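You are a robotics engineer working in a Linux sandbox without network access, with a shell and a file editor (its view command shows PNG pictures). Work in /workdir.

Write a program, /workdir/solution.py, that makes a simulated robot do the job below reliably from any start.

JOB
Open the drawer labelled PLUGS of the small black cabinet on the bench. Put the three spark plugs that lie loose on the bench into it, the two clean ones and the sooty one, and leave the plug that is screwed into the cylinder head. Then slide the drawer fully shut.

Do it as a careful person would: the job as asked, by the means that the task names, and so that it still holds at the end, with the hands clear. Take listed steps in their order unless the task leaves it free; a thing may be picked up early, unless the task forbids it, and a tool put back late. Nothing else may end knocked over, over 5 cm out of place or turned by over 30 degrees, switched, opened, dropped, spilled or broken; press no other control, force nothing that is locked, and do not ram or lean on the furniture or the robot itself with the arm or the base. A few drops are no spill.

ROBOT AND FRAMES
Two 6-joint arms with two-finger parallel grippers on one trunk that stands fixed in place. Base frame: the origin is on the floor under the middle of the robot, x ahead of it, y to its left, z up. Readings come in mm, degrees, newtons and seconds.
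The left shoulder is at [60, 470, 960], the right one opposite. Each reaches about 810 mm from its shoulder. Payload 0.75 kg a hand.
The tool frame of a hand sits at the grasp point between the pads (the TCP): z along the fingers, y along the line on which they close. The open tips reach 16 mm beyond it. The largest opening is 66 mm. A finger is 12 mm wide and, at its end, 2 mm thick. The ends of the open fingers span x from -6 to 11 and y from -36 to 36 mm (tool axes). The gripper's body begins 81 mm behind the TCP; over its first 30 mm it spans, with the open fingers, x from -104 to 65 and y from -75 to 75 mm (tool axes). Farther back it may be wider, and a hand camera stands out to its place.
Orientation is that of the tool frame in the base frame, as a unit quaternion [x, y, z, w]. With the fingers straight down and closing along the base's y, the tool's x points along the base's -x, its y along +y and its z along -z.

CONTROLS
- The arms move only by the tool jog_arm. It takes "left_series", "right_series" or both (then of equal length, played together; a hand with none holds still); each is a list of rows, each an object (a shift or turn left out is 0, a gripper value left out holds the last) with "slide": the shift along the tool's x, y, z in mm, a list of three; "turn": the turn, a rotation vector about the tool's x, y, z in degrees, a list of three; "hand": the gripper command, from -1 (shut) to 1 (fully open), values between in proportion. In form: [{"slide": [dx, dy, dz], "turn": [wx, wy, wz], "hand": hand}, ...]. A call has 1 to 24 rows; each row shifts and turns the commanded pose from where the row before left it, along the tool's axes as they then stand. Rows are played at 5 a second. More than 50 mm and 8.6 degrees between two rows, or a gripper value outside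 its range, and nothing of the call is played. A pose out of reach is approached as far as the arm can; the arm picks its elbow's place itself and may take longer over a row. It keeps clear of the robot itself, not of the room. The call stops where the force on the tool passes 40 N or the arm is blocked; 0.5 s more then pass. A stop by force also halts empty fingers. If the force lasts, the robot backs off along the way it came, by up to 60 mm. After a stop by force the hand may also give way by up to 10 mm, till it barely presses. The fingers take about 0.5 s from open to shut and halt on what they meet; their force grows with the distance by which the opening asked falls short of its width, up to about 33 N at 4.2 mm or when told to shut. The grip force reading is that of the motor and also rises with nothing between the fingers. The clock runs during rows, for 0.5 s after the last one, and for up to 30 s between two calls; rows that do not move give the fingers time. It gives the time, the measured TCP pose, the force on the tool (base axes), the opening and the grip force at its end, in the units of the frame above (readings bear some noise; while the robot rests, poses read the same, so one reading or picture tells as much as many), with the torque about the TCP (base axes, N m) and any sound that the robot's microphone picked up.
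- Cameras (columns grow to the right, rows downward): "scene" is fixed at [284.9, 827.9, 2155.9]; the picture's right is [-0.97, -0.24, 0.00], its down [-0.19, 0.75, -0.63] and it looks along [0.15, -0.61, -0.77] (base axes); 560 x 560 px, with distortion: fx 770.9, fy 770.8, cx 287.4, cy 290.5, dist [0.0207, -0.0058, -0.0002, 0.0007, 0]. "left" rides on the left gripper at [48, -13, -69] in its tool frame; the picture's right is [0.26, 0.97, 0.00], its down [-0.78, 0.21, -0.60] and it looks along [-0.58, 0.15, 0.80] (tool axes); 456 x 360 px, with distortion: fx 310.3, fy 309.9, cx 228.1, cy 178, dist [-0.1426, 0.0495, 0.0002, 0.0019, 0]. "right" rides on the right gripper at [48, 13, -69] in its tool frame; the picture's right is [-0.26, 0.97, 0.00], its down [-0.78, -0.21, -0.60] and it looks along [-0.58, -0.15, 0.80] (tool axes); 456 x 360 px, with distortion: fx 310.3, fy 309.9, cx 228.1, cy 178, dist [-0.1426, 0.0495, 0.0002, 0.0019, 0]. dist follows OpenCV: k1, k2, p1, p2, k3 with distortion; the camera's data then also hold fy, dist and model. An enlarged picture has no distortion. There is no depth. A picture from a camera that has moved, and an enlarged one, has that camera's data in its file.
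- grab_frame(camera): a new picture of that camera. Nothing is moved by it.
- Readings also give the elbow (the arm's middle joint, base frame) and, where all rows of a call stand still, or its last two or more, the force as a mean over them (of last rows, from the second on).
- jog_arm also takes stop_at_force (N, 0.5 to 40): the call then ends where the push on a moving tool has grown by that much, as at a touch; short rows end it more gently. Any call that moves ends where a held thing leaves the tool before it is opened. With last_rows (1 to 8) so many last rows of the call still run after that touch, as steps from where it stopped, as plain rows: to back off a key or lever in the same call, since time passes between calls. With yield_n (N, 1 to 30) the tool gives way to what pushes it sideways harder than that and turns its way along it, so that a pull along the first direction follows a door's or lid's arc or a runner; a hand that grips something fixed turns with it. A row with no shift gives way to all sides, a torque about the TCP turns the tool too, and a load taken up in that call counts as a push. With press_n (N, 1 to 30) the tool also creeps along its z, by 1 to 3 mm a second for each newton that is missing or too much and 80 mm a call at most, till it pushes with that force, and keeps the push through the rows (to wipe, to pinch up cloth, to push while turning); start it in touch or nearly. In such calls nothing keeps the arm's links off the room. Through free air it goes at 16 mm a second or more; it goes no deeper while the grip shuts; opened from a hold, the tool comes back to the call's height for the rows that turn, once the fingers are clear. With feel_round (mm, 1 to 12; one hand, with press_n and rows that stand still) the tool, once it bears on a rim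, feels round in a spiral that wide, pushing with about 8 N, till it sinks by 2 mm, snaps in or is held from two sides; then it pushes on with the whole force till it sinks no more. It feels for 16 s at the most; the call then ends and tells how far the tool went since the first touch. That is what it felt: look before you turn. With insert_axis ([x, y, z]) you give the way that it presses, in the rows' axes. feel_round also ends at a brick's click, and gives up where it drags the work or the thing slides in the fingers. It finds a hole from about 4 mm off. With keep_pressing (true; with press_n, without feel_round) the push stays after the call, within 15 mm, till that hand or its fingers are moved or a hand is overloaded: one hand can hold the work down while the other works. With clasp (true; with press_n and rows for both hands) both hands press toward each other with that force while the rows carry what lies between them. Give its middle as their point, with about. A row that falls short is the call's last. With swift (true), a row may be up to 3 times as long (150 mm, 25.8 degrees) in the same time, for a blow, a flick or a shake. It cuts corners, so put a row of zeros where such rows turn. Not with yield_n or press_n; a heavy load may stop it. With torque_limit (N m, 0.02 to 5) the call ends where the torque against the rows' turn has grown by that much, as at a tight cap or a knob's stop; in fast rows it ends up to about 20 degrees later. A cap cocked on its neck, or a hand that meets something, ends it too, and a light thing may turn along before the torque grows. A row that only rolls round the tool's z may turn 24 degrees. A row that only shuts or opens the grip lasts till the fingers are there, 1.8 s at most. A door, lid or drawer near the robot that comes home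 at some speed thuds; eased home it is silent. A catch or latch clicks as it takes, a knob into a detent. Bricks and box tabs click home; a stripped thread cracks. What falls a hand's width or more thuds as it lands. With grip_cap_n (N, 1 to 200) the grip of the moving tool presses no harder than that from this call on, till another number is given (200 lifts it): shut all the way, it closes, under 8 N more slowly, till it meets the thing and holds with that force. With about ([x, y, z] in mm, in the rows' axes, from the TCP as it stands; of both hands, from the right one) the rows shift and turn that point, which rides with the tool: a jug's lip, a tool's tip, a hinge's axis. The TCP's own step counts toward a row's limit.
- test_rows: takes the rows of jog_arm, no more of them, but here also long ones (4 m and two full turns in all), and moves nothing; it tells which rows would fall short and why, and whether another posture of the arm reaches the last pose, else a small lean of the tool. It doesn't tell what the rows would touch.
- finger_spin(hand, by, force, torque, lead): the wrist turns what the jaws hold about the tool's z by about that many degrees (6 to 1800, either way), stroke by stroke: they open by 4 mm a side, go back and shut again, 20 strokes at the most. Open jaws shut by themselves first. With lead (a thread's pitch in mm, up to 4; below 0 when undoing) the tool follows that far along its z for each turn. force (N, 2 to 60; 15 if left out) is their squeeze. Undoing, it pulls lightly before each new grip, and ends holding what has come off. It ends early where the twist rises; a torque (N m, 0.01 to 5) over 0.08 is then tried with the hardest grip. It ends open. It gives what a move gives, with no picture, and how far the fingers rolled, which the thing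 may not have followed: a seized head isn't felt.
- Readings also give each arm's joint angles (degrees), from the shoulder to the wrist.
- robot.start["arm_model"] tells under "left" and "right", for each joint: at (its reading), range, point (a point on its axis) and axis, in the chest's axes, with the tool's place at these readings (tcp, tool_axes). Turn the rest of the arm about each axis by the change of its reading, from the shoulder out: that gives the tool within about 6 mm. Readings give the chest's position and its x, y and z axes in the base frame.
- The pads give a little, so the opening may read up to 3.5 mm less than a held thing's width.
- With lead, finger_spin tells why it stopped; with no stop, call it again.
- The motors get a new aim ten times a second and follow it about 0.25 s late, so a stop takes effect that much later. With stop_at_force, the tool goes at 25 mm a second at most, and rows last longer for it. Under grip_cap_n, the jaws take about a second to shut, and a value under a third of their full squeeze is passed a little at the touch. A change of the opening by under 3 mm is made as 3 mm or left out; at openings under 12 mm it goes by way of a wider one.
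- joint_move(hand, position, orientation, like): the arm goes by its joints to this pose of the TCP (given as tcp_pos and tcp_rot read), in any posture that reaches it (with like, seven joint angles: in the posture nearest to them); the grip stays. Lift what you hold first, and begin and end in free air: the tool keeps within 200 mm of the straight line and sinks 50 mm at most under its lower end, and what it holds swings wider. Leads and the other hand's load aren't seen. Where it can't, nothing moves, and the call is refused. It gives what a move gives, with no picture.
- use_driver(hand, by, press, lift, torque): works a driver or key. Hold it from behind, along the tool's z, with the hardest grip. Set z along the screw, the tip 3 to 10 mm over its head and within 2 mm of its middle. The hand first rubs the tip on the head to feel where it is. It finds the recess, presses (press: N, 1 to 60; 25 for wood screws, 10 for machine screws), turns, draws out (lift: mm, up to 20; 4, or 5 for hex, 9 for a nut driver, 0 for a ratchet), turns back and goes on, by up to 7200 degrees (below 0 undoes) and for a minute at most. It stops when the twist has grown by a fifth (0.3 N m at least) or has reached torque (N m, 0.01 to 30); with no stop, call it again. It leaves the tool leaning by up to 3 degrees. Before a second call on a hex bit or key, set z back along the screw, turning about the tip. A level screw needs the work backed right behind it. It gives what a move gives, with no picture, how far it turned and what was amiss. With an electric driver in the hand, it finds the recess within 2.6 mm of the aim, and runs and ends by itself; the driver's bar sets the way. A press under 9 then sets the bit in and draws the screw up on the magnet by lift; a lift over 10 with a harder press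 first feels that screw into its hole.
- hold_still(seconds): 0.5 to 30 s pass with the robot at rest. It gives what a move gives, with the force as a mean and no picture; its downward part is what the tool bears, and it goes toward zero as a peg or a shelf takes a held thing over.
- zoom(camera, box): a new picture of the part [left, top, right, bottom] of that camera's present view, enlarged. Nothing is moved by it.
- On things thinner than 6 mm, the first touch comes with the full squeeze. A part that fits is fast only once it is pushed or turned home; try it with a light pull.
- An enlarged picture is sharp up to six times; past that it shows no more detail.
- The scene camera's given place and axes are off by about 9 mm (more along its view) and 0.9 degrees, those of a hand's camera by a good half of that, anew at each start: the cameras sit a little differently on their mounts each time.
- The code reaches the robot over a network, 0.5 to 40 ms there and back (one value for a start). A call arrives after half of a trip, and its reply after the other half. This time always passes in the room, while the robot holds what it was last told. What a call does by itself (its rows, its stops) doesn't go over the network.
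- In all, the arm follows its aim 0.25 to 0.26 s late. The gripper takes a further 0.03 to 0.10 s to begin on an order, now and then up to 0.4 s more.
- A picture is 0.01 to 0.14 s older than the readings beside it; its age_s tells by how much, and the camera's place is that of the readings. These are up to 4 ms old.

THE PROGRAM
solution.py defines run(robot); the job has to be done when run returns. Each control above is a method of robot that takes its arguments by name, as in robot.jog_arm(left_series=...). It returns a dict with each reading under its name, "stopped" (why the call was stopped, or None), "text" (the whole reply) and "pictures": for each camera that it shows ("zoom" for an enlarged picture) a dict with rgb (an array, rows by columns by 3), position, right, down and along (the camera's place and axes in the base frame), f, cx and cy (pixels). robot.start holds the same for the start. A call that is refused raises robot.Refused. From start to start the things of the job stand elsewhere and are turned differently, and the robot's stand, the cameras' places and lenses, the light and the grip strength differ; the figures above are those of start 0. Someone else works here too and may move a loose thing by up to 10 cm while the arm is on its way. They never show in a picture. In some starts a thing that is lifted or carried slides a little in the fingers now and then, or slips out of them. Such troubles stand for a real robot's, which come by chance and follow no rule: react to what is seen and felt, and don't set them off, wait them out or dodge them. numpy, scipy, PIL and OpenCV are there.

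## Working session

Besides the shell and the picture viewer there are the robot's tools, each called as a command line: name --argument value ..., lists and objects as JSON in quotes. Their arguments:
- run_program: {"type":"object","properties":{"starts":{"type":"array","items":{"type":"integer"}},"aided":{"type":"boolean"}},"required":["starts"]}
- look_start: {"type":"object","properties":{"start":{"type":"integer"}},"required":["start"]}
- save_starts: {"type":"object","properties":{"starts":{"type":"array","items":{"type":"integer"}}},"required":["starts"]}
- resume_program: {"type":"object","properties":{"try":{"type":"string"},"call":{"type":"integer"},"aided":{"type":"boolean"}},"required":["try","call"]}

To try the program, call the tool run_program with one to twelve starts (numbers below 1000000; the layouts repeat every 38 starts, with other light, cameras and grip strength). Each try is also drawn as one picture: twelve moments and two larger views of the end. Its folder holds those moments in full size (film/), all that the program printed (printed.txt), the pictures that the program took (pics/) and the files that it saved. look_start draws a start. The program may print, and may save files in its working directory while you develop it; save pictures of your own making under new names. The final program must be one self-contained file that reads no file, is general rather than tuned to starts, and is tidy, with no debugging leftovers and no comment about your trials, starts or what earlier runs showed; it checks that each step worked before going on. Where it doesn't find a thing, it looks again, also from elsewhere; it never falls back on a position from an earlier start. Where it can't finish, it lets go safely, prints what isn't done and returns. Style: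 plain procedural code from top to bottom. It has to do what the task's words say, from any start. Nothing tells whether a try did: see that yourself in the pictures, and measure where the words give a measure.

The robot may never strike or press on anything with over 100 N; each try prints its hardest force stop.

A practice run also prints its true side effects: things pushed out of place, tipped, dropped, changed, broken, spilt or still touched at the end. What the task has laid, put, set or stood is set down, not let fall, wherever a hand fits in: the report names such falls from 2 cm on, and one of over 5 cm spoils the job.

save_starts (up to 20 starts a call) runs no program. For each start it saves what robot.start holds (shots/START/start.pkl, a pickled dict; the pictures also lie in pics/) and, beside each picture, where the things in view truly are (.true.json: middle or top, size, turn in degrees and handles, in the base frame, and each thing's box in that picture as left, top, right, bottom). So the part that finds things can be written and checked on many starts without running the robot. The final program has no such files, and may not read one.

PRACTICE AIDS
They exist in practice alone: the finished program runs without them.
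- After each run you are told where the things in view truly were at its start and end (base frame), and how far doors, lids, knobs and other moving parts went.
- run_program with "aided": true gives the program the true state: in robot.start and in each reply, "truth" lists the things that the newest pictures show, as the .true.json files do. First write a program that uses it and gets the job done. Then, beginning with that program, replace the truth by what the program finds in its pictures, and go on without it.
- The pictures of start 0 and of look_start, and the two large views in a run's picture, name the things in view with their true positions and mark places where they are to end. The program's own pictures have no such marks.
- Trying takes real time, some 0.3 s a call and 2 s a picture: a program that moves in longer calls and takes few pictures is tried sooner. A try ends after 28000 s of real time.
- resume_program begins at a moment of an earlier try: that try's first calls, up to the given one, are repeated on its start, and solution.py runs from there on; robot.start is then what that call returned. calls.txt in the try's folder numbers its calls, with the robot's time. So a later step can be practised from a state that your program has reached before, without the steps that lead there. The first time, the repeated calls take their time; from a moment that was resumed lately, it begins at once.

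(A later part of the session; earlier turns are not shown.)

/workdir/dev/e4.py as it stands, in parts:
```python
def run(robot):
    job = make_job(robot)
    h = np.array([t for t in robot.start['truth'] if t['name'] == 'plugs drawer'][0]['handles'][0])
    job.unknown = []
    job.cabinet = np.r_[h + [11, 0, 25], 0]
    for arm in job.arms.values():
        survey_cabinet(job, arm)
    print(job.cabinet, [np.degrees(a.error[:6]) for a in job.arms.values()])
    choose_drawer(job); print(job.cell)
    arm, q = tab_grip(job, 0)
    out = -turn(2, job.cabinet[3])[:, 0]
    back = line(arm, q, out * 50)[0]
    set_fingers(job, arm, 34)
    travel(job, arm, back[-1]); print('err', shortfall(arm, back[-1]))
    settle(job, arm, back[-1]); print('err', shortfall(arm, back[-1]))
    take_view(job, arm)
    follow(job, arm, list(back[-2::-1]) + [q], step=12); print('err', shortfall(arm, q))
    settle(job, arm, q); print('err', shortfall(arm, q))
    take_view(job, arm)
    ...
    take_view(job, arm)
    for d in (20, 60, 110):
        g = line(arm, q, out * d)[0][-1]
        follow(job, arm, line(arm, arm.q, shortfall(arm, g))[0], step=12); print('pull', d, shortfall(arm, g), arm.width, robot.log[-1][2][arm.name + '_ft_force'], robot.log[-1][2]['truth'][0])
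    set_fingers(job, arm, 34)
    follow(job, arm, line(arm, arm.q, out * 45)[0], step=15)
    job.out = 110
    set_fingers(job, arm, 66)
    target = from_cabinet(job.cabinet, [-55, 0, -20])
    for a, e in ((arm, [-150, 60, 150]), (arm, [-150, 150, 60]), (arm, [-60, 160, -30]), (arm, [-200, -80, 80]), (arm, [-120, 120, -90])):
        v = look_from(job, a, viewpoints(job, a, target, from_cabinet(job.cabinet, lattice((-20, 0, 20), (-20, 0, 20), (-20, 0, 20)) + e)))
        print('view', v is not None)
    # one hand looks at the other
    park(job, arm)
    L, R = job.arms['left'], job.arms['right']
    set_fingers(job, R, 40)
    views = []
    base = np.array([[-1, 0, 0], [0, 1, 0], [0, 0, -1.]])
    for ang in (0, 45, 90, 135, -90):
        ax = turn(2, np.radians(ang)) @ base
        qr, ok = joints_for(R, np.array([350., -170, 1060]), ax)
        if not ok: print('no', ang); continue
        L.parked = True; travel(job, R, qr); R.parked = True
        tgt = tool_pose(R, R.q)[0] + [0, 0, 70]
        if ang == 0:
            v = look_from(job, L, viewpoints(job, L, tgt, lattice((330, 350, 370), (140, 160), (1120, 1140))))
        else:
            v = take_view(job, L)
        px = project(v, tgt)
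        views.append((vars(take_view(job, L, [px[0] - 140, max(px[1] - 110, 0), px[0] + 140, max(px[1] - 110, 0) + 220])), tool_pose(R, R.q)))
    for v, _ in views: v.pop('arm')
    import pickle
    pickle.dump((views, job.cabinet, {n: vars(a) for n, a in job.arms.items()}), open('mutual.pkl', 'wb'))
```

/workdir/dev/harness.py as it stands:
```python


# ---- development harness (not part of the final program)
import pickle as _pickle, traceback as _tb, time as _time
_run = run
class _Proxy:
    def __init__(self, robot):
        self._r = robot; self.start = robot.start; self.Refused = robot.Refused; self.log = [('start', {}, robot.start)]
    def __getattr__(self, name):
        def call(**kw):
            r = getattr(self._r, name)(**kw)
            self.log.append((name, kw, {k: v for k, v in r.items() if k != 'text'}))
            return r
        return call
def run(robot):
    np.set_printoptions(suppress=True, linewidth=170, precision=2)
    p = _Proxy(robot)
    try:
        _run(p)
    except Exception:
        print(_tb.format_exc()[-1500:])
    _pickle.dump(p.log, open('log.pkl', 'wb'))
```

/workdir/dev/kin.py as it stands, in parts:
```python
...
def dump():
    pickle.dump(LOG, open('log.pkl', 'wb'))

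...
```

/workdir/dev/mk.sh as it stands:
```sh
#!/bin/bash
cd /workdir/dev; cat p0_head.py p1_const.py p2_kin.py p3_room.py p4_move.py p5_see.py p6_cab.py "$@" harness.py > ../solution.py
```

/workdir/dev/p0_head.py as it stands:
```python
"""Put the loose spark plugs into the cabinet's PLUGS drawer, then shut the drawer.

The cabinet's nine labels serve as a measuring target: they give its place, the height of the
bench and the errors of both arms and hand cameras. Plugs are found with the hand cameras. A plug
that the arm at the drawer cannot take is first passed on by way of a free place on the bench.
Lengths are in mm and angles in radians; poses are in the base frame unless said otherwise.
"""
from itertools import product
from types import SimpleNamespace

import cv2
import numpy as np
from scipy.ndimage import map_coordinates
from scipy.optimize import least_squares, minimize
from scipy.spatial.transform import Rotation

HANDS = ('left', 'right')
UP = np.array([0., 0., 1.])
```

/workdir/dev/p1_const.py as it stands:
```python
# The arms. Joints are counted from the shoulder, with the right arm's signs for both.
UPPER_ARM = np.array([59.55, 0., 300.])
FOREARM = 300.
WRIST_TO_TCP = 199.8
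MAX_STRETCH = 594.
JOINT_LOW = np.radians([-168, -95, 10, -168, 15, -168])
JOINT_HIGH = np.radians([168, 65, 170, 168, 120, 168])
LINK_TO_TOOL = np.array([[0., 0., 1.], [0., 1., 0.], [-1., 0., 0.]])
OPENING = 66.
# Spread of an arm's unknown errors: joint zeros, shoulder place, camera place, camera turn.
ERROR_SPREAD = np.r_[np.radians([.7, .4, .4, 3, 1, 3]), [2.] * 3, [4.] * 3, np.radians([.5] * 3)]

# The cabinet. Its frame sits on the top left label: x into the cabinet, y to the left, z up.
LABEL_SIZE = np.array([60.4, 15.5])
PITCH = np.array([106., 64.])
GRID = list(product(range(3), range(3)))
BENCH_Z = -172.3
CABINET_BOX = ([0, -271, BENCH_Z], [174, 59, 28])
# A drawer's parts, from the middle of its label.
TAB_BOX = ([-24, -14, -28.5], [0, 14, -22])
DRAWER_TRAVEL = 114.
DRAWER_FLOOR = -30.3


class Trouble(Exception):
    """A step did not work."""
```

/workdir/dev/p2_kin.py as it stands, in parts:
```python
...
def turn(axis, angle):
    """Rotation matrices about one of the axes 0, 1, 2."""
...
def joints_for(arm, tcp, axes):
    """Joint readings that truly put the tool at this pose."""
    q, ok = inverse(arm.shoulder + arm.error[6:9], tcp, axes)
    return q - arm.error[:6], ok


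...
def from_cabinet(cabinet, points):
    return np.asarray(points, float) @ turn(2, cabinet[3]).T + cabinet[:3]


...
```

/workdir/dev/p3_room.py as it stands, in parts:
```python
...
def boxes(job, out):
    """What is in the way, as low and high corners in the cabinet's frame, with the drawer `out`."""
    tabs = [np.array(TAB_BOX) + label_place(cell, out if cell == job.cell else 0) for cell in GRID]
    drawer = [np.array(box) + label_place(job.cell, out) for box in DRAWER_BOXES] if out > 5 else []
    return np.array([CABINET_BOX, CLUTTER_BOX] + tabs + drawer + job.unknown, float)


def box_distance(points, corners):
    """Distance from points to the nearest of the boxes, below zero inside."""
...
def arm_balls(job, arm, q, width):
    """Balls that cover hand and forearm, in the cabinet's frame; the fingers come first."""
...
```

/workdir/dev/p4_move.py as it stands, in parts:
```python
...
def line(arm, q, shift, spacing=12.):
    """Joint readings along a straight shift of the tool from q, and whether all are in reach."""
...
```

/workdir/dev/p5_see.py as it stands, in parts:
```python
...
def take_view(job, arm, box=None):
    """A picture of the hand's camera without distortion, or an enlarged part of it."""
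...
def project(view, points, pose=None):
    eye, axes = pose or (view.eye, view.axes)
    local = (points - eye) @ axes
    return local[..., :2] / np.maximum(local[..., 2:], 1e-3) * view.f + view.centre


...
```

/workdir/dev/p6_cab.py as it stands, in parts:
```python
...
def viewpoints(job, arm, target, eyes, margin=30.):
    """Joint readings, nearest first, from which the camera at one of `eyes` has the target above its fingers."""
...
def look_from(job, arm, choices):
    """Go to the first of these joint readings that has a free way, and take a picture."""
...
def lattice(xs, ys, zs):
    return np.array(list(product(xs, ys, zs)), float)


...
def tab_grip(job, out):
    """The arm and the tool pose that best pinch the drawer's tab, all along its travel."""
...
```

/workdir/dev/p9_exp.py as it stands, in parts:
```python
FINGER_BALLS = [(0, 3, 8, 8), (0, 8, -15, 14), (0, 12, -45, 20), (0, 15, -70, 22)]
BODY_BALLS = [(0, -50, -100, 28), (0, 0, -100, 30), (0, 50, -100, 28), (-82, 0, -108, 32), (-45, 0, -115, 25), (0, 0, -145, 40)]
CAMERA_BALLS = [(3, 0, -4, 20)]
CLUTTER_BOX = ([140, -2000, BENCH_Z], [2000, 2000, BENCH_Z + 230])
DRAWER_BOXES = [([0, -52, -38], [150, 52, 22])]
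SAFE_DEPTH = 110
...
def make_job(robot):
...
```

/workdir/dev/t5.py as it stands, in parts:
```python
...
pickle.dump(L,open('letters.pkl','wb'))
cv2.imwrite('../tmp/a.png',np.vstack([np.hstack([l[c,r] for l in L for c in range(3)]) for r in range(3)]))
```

```bash
cd /workdir/dev; cat > lib.py <<'EOF'
import pickle,sys
exec(''.join(open('/workdir/dev/'+f).read() for f in ['p0_head.py','p1_const.py','p2_kin.py','p3_room.py','p4_move.py','p5_see.py','p6_cab.py','p9_exp.py']))
np.set_printoptions(suppress=True,linewidth=170,precision=2)
def sheet(ims,cols,name='a',scale=1):
    ims=[i[:,:,::-1] for i in ims]; ims+= [ims[0]*0]*(-len(ims)%cols)
    im=np.vstack([np.hstack(ims[i:i+cols]) for i in range(0,len(ims),cols)])
    cv2.imwrite(f'/workdir/tmp/{name}.png',cv2.resize(im,None,fx=scale,fy=scale,interpolation=cv2.INTER_AREA if scale<1 else cv2.INTER_CUBIC))
EOF
python3 -c "
from lib import *
d=pickle.load(open('../runs/007_start0/log.pkl','rb'))
P=[list(r['pictures'].values())[0]['rgb'] for n,k,r in d if n in('grab_frame','zoom')]
Z=[list(r['pictures'].values())[0]['rgb'] for n,k,r in d if n in('zoom',)]
print(len(P),len(Z))
sheet(P[14:18]+Z,3)
"
```

```text
27 5
```

View /workdir/tmp/a.png

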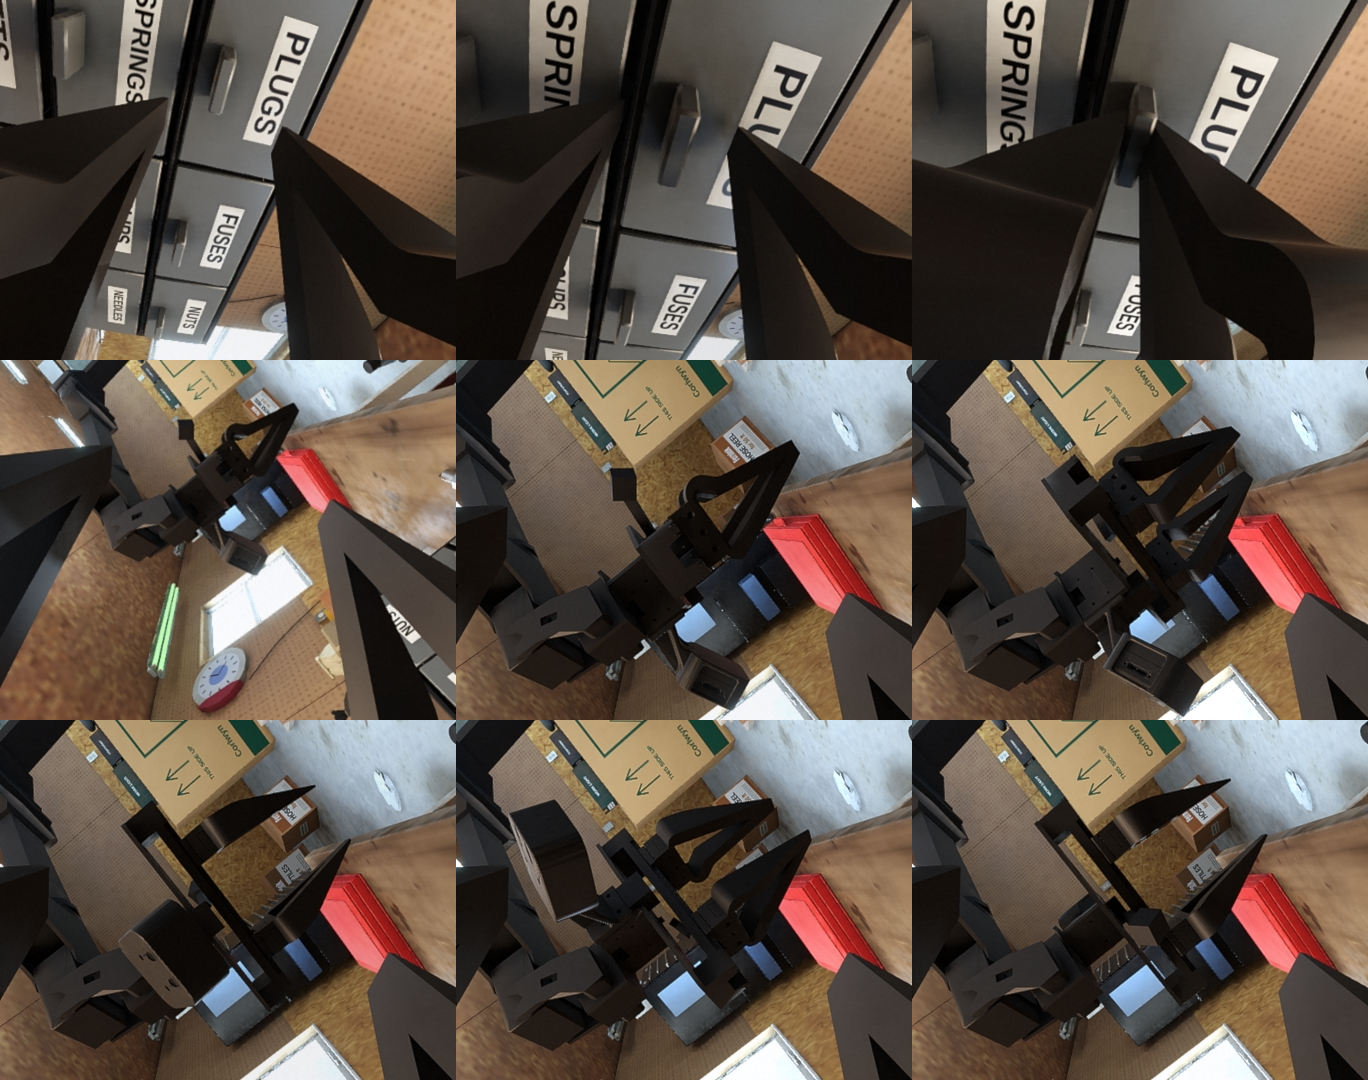

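```bash
cd /workdir/dev; cat > t7.py <<'EOF'
from lib import *
views,cab,arms=pickle.load(open('../runs/007_start0/mutual.pkl','rb'))
ims=[]
S=3
for idx,ax,off in ((0,0,21),(2,1,0),(4,1,0)):
    v,(tcp,R,_)=views[idx]; v=SimpleNamespace(**v)
    a,z=np.meshgrid(np.arange(-120,90,1/S) if ax==0 else np.arange(-95,95,1/S),np.arange(-230,30,1/S))
    P=np.zeros(a.shape+(3,)); P[...,ax]=a; P[...,2]=z; P[...,1-ax]=off
    px=project(v,tcp+P@R.T).astype(np.float32)
    im=cv2.remap(v.rgb,px[...,0],px[...,1],cv2.INTER_CUBIC)
    im=np.uint8(255*(im/255.)**.55)
    print(R.T@(v.eye-tcp))
    for t in range(-220,100,20):
        x=int((t-a[0,0])*S); y=int((t+230)*S)
        cv2.line(im,(x,0),(x,2000),(0,255,0) if t==0 else (0,130,200),1); cv2.line(im,(0,y),(2000,y),(0,255,0) if t==0 else (0,130,200),1)
        cv2.putText(im,str(t),(x+2,12),0,.4,(255,255,0)); cv2.putText(im,str(t),(2,y-2),0,.4,(255,255,0))
    ims.append(im)
cv2.imwrite('../tmp/a.png',np.hstack(ims)[:,:,::-1])
EOF
python3 t7.py
```

```text
[ 19.21 328.05 -83.06]
[-327.26   19.83  -85.36]
[325.62 -20.33 -89.78]
```

View /workdir/tmp/a.png

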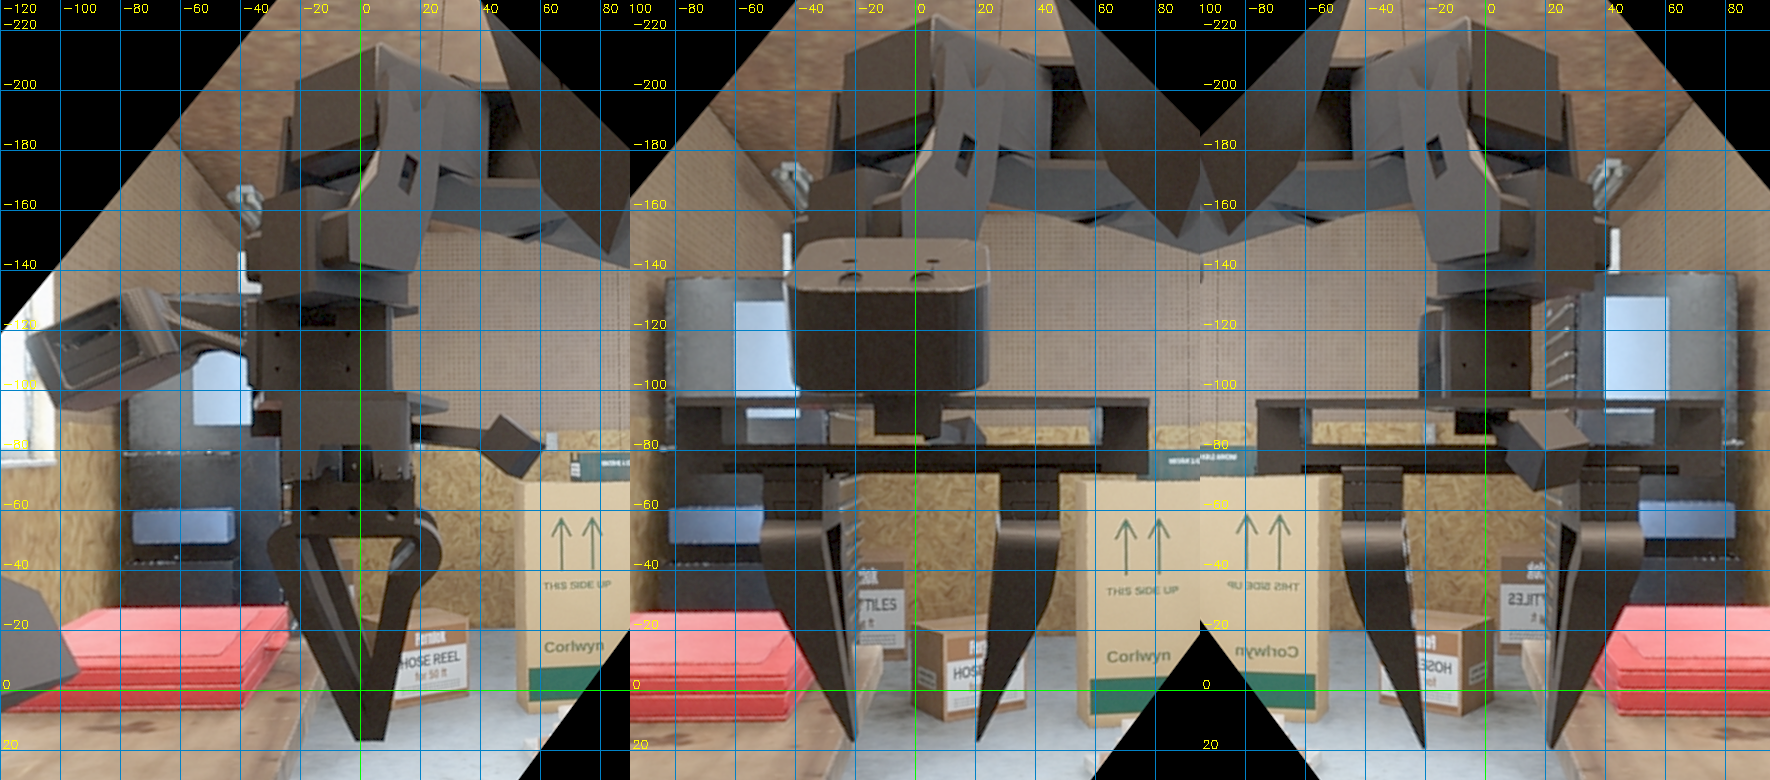

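```bash
cd /workdir/dev; python3 - <<'EOF'
s=open('p9_exp.py').read()
a=s.index('FINGER_BALLS'); b=s.index('CLUTTER_BOX')
s='''FINGER_BALLS = [(-.5, 1, 14.5, 2), (6, 1, 14.5, 2), (-2, 2, 8, 3.5), (7, 2, 8, 3.5), (-4, 4, 0, 5), (8, 4, 0, 5),
                (-6, 7, -10, 7), (9, 7, -10, 7), (-9, 10, -21, 10), (10, 10, -21, 10), (-13, 14, -34, 13),
                (12, 14, -34, 13), (-17, 17, -49, 15), (13, 17, -49, 15), (0, 18, -64, 18)]
BODY_BALLS = [(0, y, -84, 22) for y in (-64, -38, -13, 13, 38, 64)] + [
    (-10, 0, -112, 32), (-50, 0, -120, 18), (-82, -8, -113, 30), (-82, 8, -113, 30), (-5, 0, -152, 40)]
CAMERA_BALLS = [(3, 0, -12, 16), (-18, 0, -16, 10)]
'''+s[b:]
open('p9_exp.py','w').write(s)
s=open('e4.py').read()
s=s[:s.index("    target = from_cabinet(job.cabinet, [-55, 0, -20])")]
s=s.replace("    arm, q = tab_grip(job, 0)\n","""    views = []
    def keep(tag, v):
        if v is None: print('no view', tag); return
        d = dict(vars(v)); d['arm'] = v.arm.name; views.append((tag, d))
    for t in robot.start['truth']:
        if 'spark' in t['name']:
            c = np.array(t['centre']); a = job.arms['left' if c[1] > 0 else 'right']
            for e in ([-20, 0, 130], [-110, 0, 70]):
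                v = look_from(job, a, viewpoints(job, a, c, c + e + lattice((-30, -15, 0), (-30, 0, 30), (-10, 0, 20)), 15)); keep('plug', v)
                if v:
                    px = project(v, c); keep('plugzoom', take_view(job, a, [px[0] - 120, max(px[1] - 95, 0), px[0] + 120, max(px[1] - 95, 0) + 190]))
    arm, q = tab_grip(job, 0)
""")
s+='''    target = from_cabinet(job.cabinet, [-55, 0, 25])
    for e, dz in (([-150, 60, 150], 0), ([-150, 150, 60], 0), ([-70, 170, -10], -1), ([-230, -60, 60], -1), ([-110, 20, 130], 0), ([-60, 110, 110], 0)):
        tg = target if dz == 0 else from_cabinet(job.cabinet, [-55, 56, -10] if e[1] > 0 else [-115, 0, -10])
        keep('drawer', look_from(job, arm, viewpoints(job, arm, tg, from_cabinet(job.cabinet, lattice((-20, 0, 20), (-20, 0, 20), (-20, 0, 20)) + e), 20)))
    import pickle
    pickle.dump((views, job.cabinet, {n: vars(a) for n, a in job.arms.items()}), open('views.pkl', 'wb'))
'''
open('e5.py','w').write(s)
EOF
./mk.sh p9_exp.py e5.py
```

```text
(no output)
```

run_program --starts '[0]' --aided true

```text
start 0: the program ran to its end; ended at 176 s after 87 calls; force stops 0; side effects: none; picture: runs/008_start0/film.png
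truly, at the start (base frame, mm): plugs drawer middle [645.0, 116.0, 1073.0], slid to 0.0 (shut 0.0, open 121.0); spark plug middle [533.0, -145.0, 930.0], turned 71.0 degrees; sooty spark plug middle [641.0, 248.0, 930.0], turned -90.0 degrees; spark plug middle [492.0, 224.0, 930.0], turned 136.0 degrees
truly, at the end (base frame, mm): plugs drawer middle [535.0, 116.0, 1073.0], slid to 109.3 (shut 0.0, open 121.0); spark plug middle [533.0, -145.0, 930.0], turned 71.0 degrees; bench drawers drawer7 top [547.0, 116.0, 1062.0], turned -90.0 degrees; sooty spark plug middle [641.0, 248.0, 930.0], turned -90.0 degrees; spark plug middle [492.0, 224.0, 930.0], turned 136.0 degrees; springs drawer middle [645.0, 117.0, 1009.0], slid to 0.0 (shut 0.0, open 121.0); fuses drawer middle [645.0, 11.0, 1073.0], slid to 0.0 (shut 0.0, open 121.0); clips drawer middle [645.0, 11.0, 1009.0], slid to 0.0 (shut 0.0, open 121.0); jets drawer middle [645.0, 117.0, 945.0], slid to 0.0 (shut 0.0, open 121.0); black parts cabinet middle [665.0, 10.0, 1020.0], turned -90.0 degrees; nuts drawer middle [645.0, -95.0, 1073.0], slid to 0.0 (shut 0.0, open 121.0); needles drawer middle [645.0, -95.0, 1009.0], slid to 0.0 (shut 0.0, open 121.0); socket middle [740.0, 275.0, 937.0], turned -87.0 degrees; gaskets drawer middle [645.0, -95.0, 945.0], slid to 0.0 (shut 0.0, open 121.0); socket middle [738.0, 322.0, 936.0], turned -90.0 degrees; piston middle [809.0, 239.0, 946.0], turned -92.0 degrees
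truly, parts that move: plugs drawer slides from 0 (shut) to 121 (open) mm: 0 at the start, 0 to 109.3 on the way, 109.3 at the end; springs drawer slides from 0 (shut) to 121 (open) mm: 0 at the start, 0 to 0 on the way, 0 at the end; fuses drawer slides from 0 (shut) to 121 (open) mm: 0 at the start, 0 to 0 on the way, 0 at the end; clips drawer slides from 0 (shut) to 121 (open) mm: 0 at the start, 0 to 0 on the way, 0 at the end; jets drawer slides from 0 (shut) to 121 (open) mm: 0 at the start, 0 to 0 on the way, 0 at the end; floats drawer slides from 0 (shut) to 121 (open) mm: 0 at the start, 0 to 0 on the way, 0 at the end; nuts drawer slides from 0 (shut) to 121 (open) mm: 0 at the start, 0 to 0 on the way, 0 at the end; needles drawer slides from 0 (shut) to 121 (open) mm: 0 at the start, 0 to 0 on the way, 0 at the end
[ 574.36  116.89 1092.66    0.  ] [array([ 0.87, -0.  , -0.18, -2.37,  1.08, -2.54]), array([-0.27,  0.01,  0.07,  1.13,  0.01, -3.43])]
(0, 0)
err [ 1.59 -2.36 -5.23]
err [-0.04  0.12 -1.28]
err [0.44 0.65 3.18]
err [-1.38 -0.81  1.03]
width 5.3 [-1.37 -0.91  0.64]
pull 20 [-2.27 -0.88  0.81] 5.3 [17.2, -14.9, -0.7] {'name': 'plugs drawer', 'centre': [626.0, 117.0, 1073.0], 'handles': [[545.0, 117.0, 1067.0]], 'moves': 'slides', 'axis': [-1.0, 0.0, 0.0], 'now': 19.1, 'shut_open': [0.0, 121.0]}
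pull 60 [-3.97 -0.79  0.77] 5.3 [15.8, -16.9, -0.5] {'name': 'plugs drawer', 'centre': [587.0, 117.0, 1073.0], 'handles': [[506.0, 117.0, 1067.0]], 'moves': 'slides', 'axis': [-1.0, 0.0, 0.0], 'now': 57.5, 'shut_open': [0.0, 121.0]}
pull 110 [-2.04 -0.84  0.74] 5.3 [13.3, -17.9, 0.6] {'name': 'plugs drawer', 'centre': [535.0, 116.0, 1073.0], 'handles': [[455.0, 116.0, 1067.0]], 'moves': 'slides', 'axis': [-1.0, 0.0, 0.0], 'now': 109.2, 'shut_open': [0.0, 121.0]}
```

```bash
cd /workdir/dev; python3 -c "
from lib import *
V,cab,arms=pickle.load(open('../runs/008_start0/views.pkl','rb'))
sheet([v['rgb'] for t,v in V if t=='drawer']+[v['rgb'] for t,v in V if t=='plugzoom'],3)
"
```

```text
(no output)
```

View /workdir/tmp/a.png

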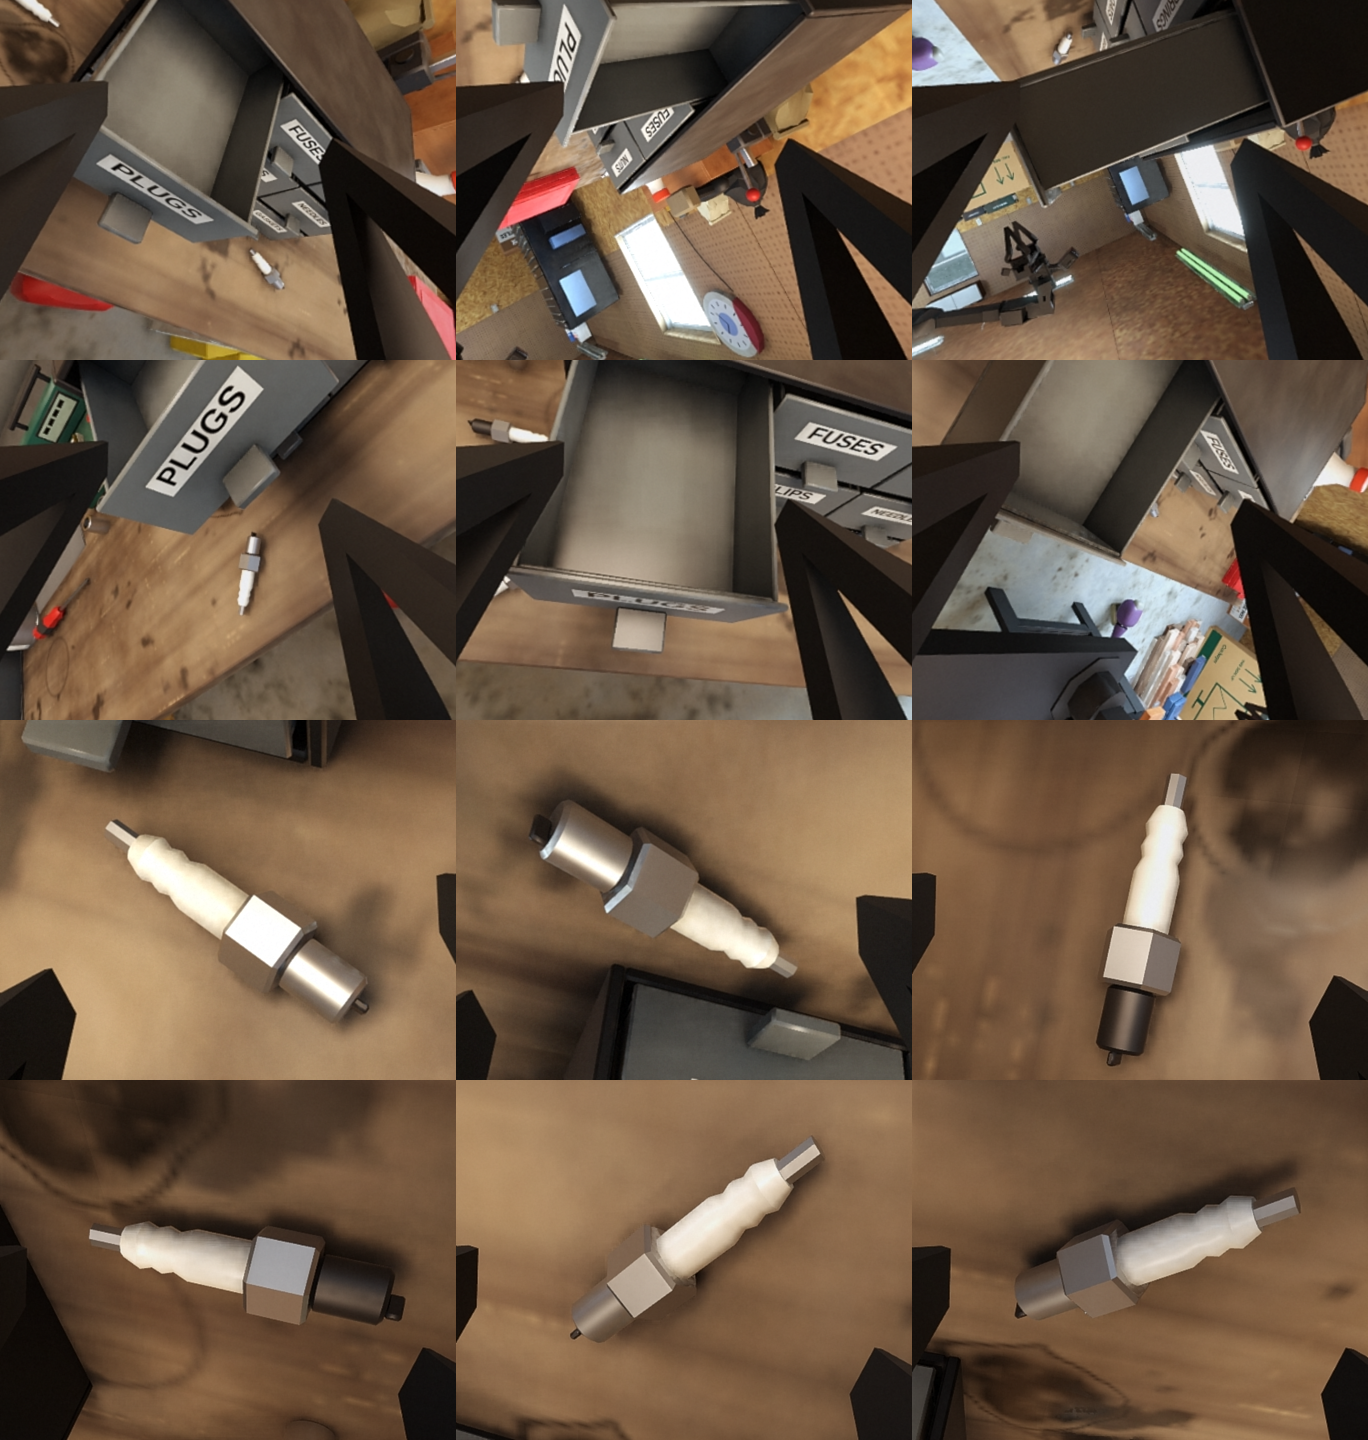

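```bash
cd /workdir/dev; cat >> lib.py <<'EOF'
def plane(v,org,ea,eb,ra,rb,S,tick=10,gamma=.7):
    a,b=np.meshgrid(np.arange(ra[0],ra[1],1/S),np.arange(rb[0],rb[1],1/S))
    px=project(v,np.array(org)+a[...,None]*np.array(ea)+b[...,None]*np.array(eb)).astype(np.float32)
    im=np.uint8(255*(cv2.remap(v.rgb,px[...,0],px[...,1],cv2.INTER_CUBIC)/255.)**gamma)
    ov=im.copy()
    for t in range(-300,300,tick):
        x=int((t-ra[0])*S); y=int((t-rb[0])*S); col=(0,255,0) if t==0 else (0,130,255)
        cv2.line(ov,(x,0),(x,2000),col,1); cv2.line(ov,(0,y),(2000,y),col,1)
    im=cv2.addWeighted(im,.6,ov,.4,0)
    for t in range(-300,300,tick*2):
        cv2.putText(im,str(t),(int((t-ra[0])*S)+2,12),0,.38,(255,255,0)); cv2.putText(im,str(t),(2,int((t-rb[0])*S)-2),0,.38,(255,255,0))
    return im
EOF
python3 -c "
from lib import *
V,cab,arms=pickle.load(open('../runs/008_start0/views.pkl','rb'))
D=[SimpleNamespace(**v) for t,v in V if t=='drawer']; Z=[SimpleNamespace(**v) for t,v in V if t=='plugzoom']
o=cab[:3]+[-109.3,0,0]
top=[plane(D[3],o,[0,-1,0],[0,0,-1],(-70,70),(-45,55),3.2),plane(D[2],o+[0,48,0],[1,0,0],[0,0,-1],(-20,120),(-45,55),3.2),plane(D[4],o+[0,0,15],[1,0,0],[0,1,0],(-20,120),(-50,50),3.2)]
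ps=[]
for v,c,y in ((Z[0],[533,-145,929.5],71),(Z[2],[641,248,929.5],-90),(Z[4],[492,224,929.5],136)):
    y=np.radians(y); ps.append(plane(v,c,[np.cos(y),np.sin(y),0],[np.sin(y),-np.cos(y),0],(-44.8,44.8),(-16,16),5,5,1))
cv2.imwrite('../tmp/a.png',np.vstack([np.hstack(top),np.hstack(ps)])[:,:,::-1])
"
```

```text
(no output)
```

View /workdir/tmp/a.png

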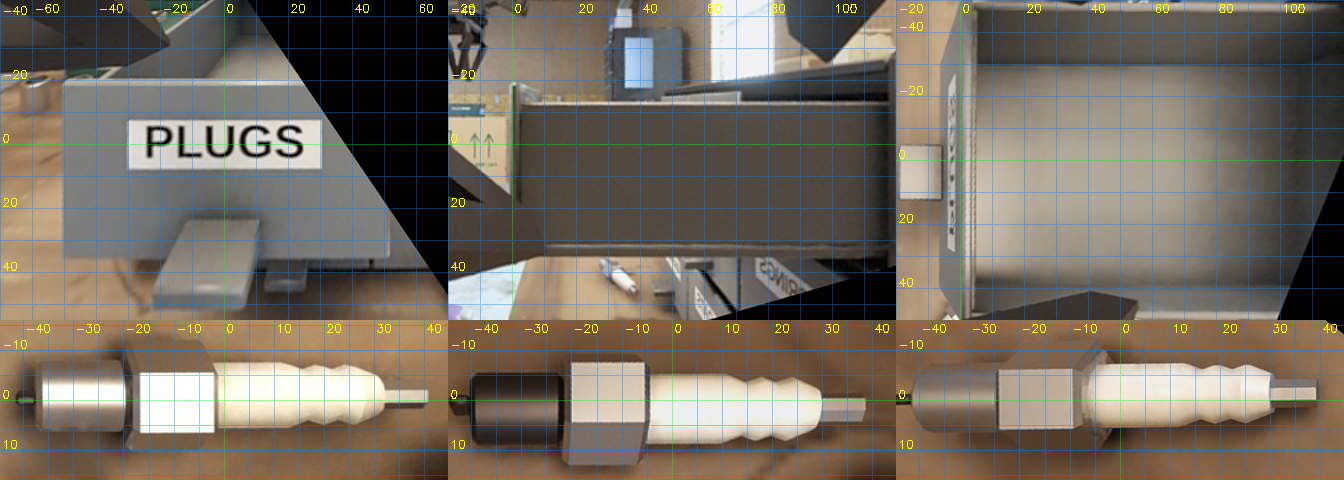

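```bash
cd /workdir/dev; python3 - <<'EOF'
s=open('p9_exp.py').read()
s=s.replace("DRAWER_BOXES = [([0, -52, -38], [150, 52, 22])]","DRAWER_BOXES = [([0, -51, -35.5], [3.5, 51, 20]), ([0, -49, -33], [145, -46.5, 13]), ([0, 46.5, -33], [145, 49, 13]),\n                ([0, -49, -33], [145, 49, -30.3])]")
open('p9_exp.py','w').write(s)
s=open('p1_const.py').read()
s=s.replace("TAB_BOX = ([-24, -14, -28.5], [0, 14, -22])","TAB_BOX = ([-22.5, -11.5, -28.5], [0, 11.5, -22.5])").replace("DRAWER_TRAVEL = 114.","DRAWER_TRAVEL = 116.")
open('p1_const.py','w').write(s)
EOF
cat >> lib.py <<'EOF'
def fake_job(x,y,out=116.):
    st=pickle.load(open('/workdir/shots/0/start.pkl','rb'))
    job=make_job(SimpleNamespace(start=st)); job.unknown=[]; job.cabinet=np.array([x,y,1092.3,0.]); job.out=out
    return job
EOF
cat > t8.py <<'EOF'
from lib import *
import time
PB=np.array([(-27,2.5),(-19,7.5),(-11,7.5),(-4,10),(4,10),(14,7),(25,7),(36,6.5),(49,2.5)])
def analyse(hand,x,y):
    job=fake_job(x,y); arm=job.arms[hand]; t0=time.time()
    yaw,al,be=np.radians(np.array(list(product(range(0,360,10),range(-50,51,10),range(-40,41,10))))).T
    down=np.diag([-1.,1,-1])
    axes=turn(2,yaw)@turn(0,be)@turn(1,al)@down
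    d=turn(2,yaw)[:,:,0]
    P=lattice(np.arange(-90,-5,7),np.arange(-30,31,5),[-20.8])
    i,j=[a.ravel() for a in np.meshgrid(np.arange(len(axes)),np.arange(len(P)),indexing='ij')]
    tcp=from_cabinet(job.cabinet,P[j])-axes[i]@[2.5,0,9.5]
    q,ok=joints_for(arm,tcp,axes[i]); i,j,tcp=i[ok],j[ok],tcp[ok]
    B=boxes(job,116); B=B[[0,2,11,12,13]]
    res=[]
    for sgn in (1,-1):
        pl=P[j][:,None]+sgn*PB[:,:1]*d[i][:,None]
        fit=((np.abs(pl[...,1])+PB[:,1]<44)&(pl[...,0]-PB[:,1]>-110)&(pl[...,0]+PB[:,1]<22)).all(1)
        ii,jj,tt=i[fit],j[fit],tcp[fit]; best=np.full(len(ii),99.)
        for h in (15,10,5,0):
            q,ok=joints_for(arm,tt+[0,0,h],axes[ii])
            c,r=arm_balls(job,arm,q,29)
            ok&=(box_distance(c,B)-r).min(1)>2
            up=np.zeros(len(ii),bool)
            for dx in (0,-.6):
                u=joints_for(arm,tt+[58*dx,0,58],axes[ii])[1]
                pl=P[jj][:,None]+sgn*PB[:,:1]*d[ii][:,None]
                u&=((pl[...,0]+50*dx-PB[:,1]>-110)&(pl[...,0]+50*dx+PB[:,1]<0)).all(1)
                up|=u
            best[ok&up]=h
        res.append(np.c_[P[jj][:,:2],np.degrees(yaw[ii]+(sgn<0)*np.pi)%360,np.degrees(al[ii])*sgn,np.degrees(be[ii]),np.sign(al[ii]),best][best<99])
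    res=np.vstack(res)
    print(hand,x,y,[(h,int((res[:,6]<=h).sum())) for h in (0,5,10,15)],round(time.time()-t0,1))
    return res
import matplotlib; matplotlib.use('Agg'); import matplotlib.pyplot as plt
cases=[('left',575,116),('right',575,-84),('right',575,-34),('left',575,-34),('right',625,-84),('right',575,-184)]
fig,ax=plt.subplots(3,6,figsize=(16,8))
for k,c in enumerate(cases):
    r=analyse(*c)
    for row,h in enumerate((0,10)):
        s=np.unique(r[r[:,6]<=h][:,:3],axis=0); a=ax[row,k]
        for x,y,w in s: a.plot([y,y+5*np.sin(np.radians(w))],[x,x+5*np.cos(np.radians(w))],'b',lw=.4)
        a.set_xlim(47,-47); a.set_ylim(-113,26); a.set_aspect(1); a.set_title(f'{c} h{h}',fontsize=8)
    s=r[r[:,6]<=10]; ax[2,k].scatter(s[:,2]+np.random.randn(len(s)),s[:,3]+np.random.randn(len(s)),c=s[:,6],s=2)
plt.tight_layout(); plt.savefig('../tmp/a.png',dpi=85)
EOF
python3 t8.py
```

```text
Traceback (most recent call last):
  File "/workdir/dev/t8.py", line 35, in <module>
    import matplotlib; matplotlib.use('Agg'); import matplotlib.pyplot as plt
    ^^^^^^^^^^^^^^^^^
ModuleNotFoundError: No module named 'matplotlib'
```

```bash
cd /workdir/dev; python3 - <<'EOF'
s=open('t8.py').read()
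s=s[:s.index('import matplotlib')]+'''
cases=[('left',575,116),('right',575,-84),('right',575,-34),('left',575,-34),('right',625,-84),('right',575,-184)]
cols=[]
for k,c in enumerate(cases):
    r=analyse(*c); col=[]
    for row,h in enumerate((0,10)):
        s=np.unique(r[r[:,6]<=h][:,:3],axis=0); im=np.full((290,200,3),255,np.uint8)
        f=lambda x,y:(int((50-y)*2),int((28-x)*2))
        cv2.rectangle(im,f(26,46.5),f(-112.5,-46.5),(0,0,0))
        for x,y,w in s: cv2.line(im,f(x,y),f(x+4*np.cos(np.radians(w)),y+4*np.sin(np.radians(w))),(255,0,0)); cv2.circle(im,f(x,y),1,(0,0,255))
        cv2.putText(im,f'{c[0]} {c[1]} {c[2]} h{h}',(10,18),0,.45,0); col.append(im)
    im=np.full((130,200,3),255,np.uint8); cv2.line(im,(0,65),(200,65),(200,200,200))
    for h,cl in((15,(200,200,200)),(10,(0,150,255)),(0,(0,0,0))):
        for w,a in np.unique(r[r[:,6]<=h][:,2:4],axis=0): cv2.circle(im,(int(10+w/2),int(65-a)),2,cl,-1)
    cols.append(np.vstack(col+[im]))
cv2.imwrite('../tmp/a.png',np.hstack(cols))
'''
open('t8.py','w').write(s)
EOF
python3 t8.py
```

```text
left 575 116 [(0, 24), (5, 185), (10, 535), (15, 1549)] 5.3
right 575 -84 [(0, 0), (5, 22), (10, 114), (15, 500)] 4.3
right 575 -34 [(0, 0), (5, 0), (10, 5), (15, 35)] 2.1
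left 575 -34 [(0, 0), (5, 0), (10, 0), (15, 0)] 0.9
right 625 -84 [(0, 0), (5, 0), (10, 5), (15, 29)] 2.0
right 575 -184 [(0, 438), (5, 1393), (10, 2984), (15, 5864)] 6.0
```

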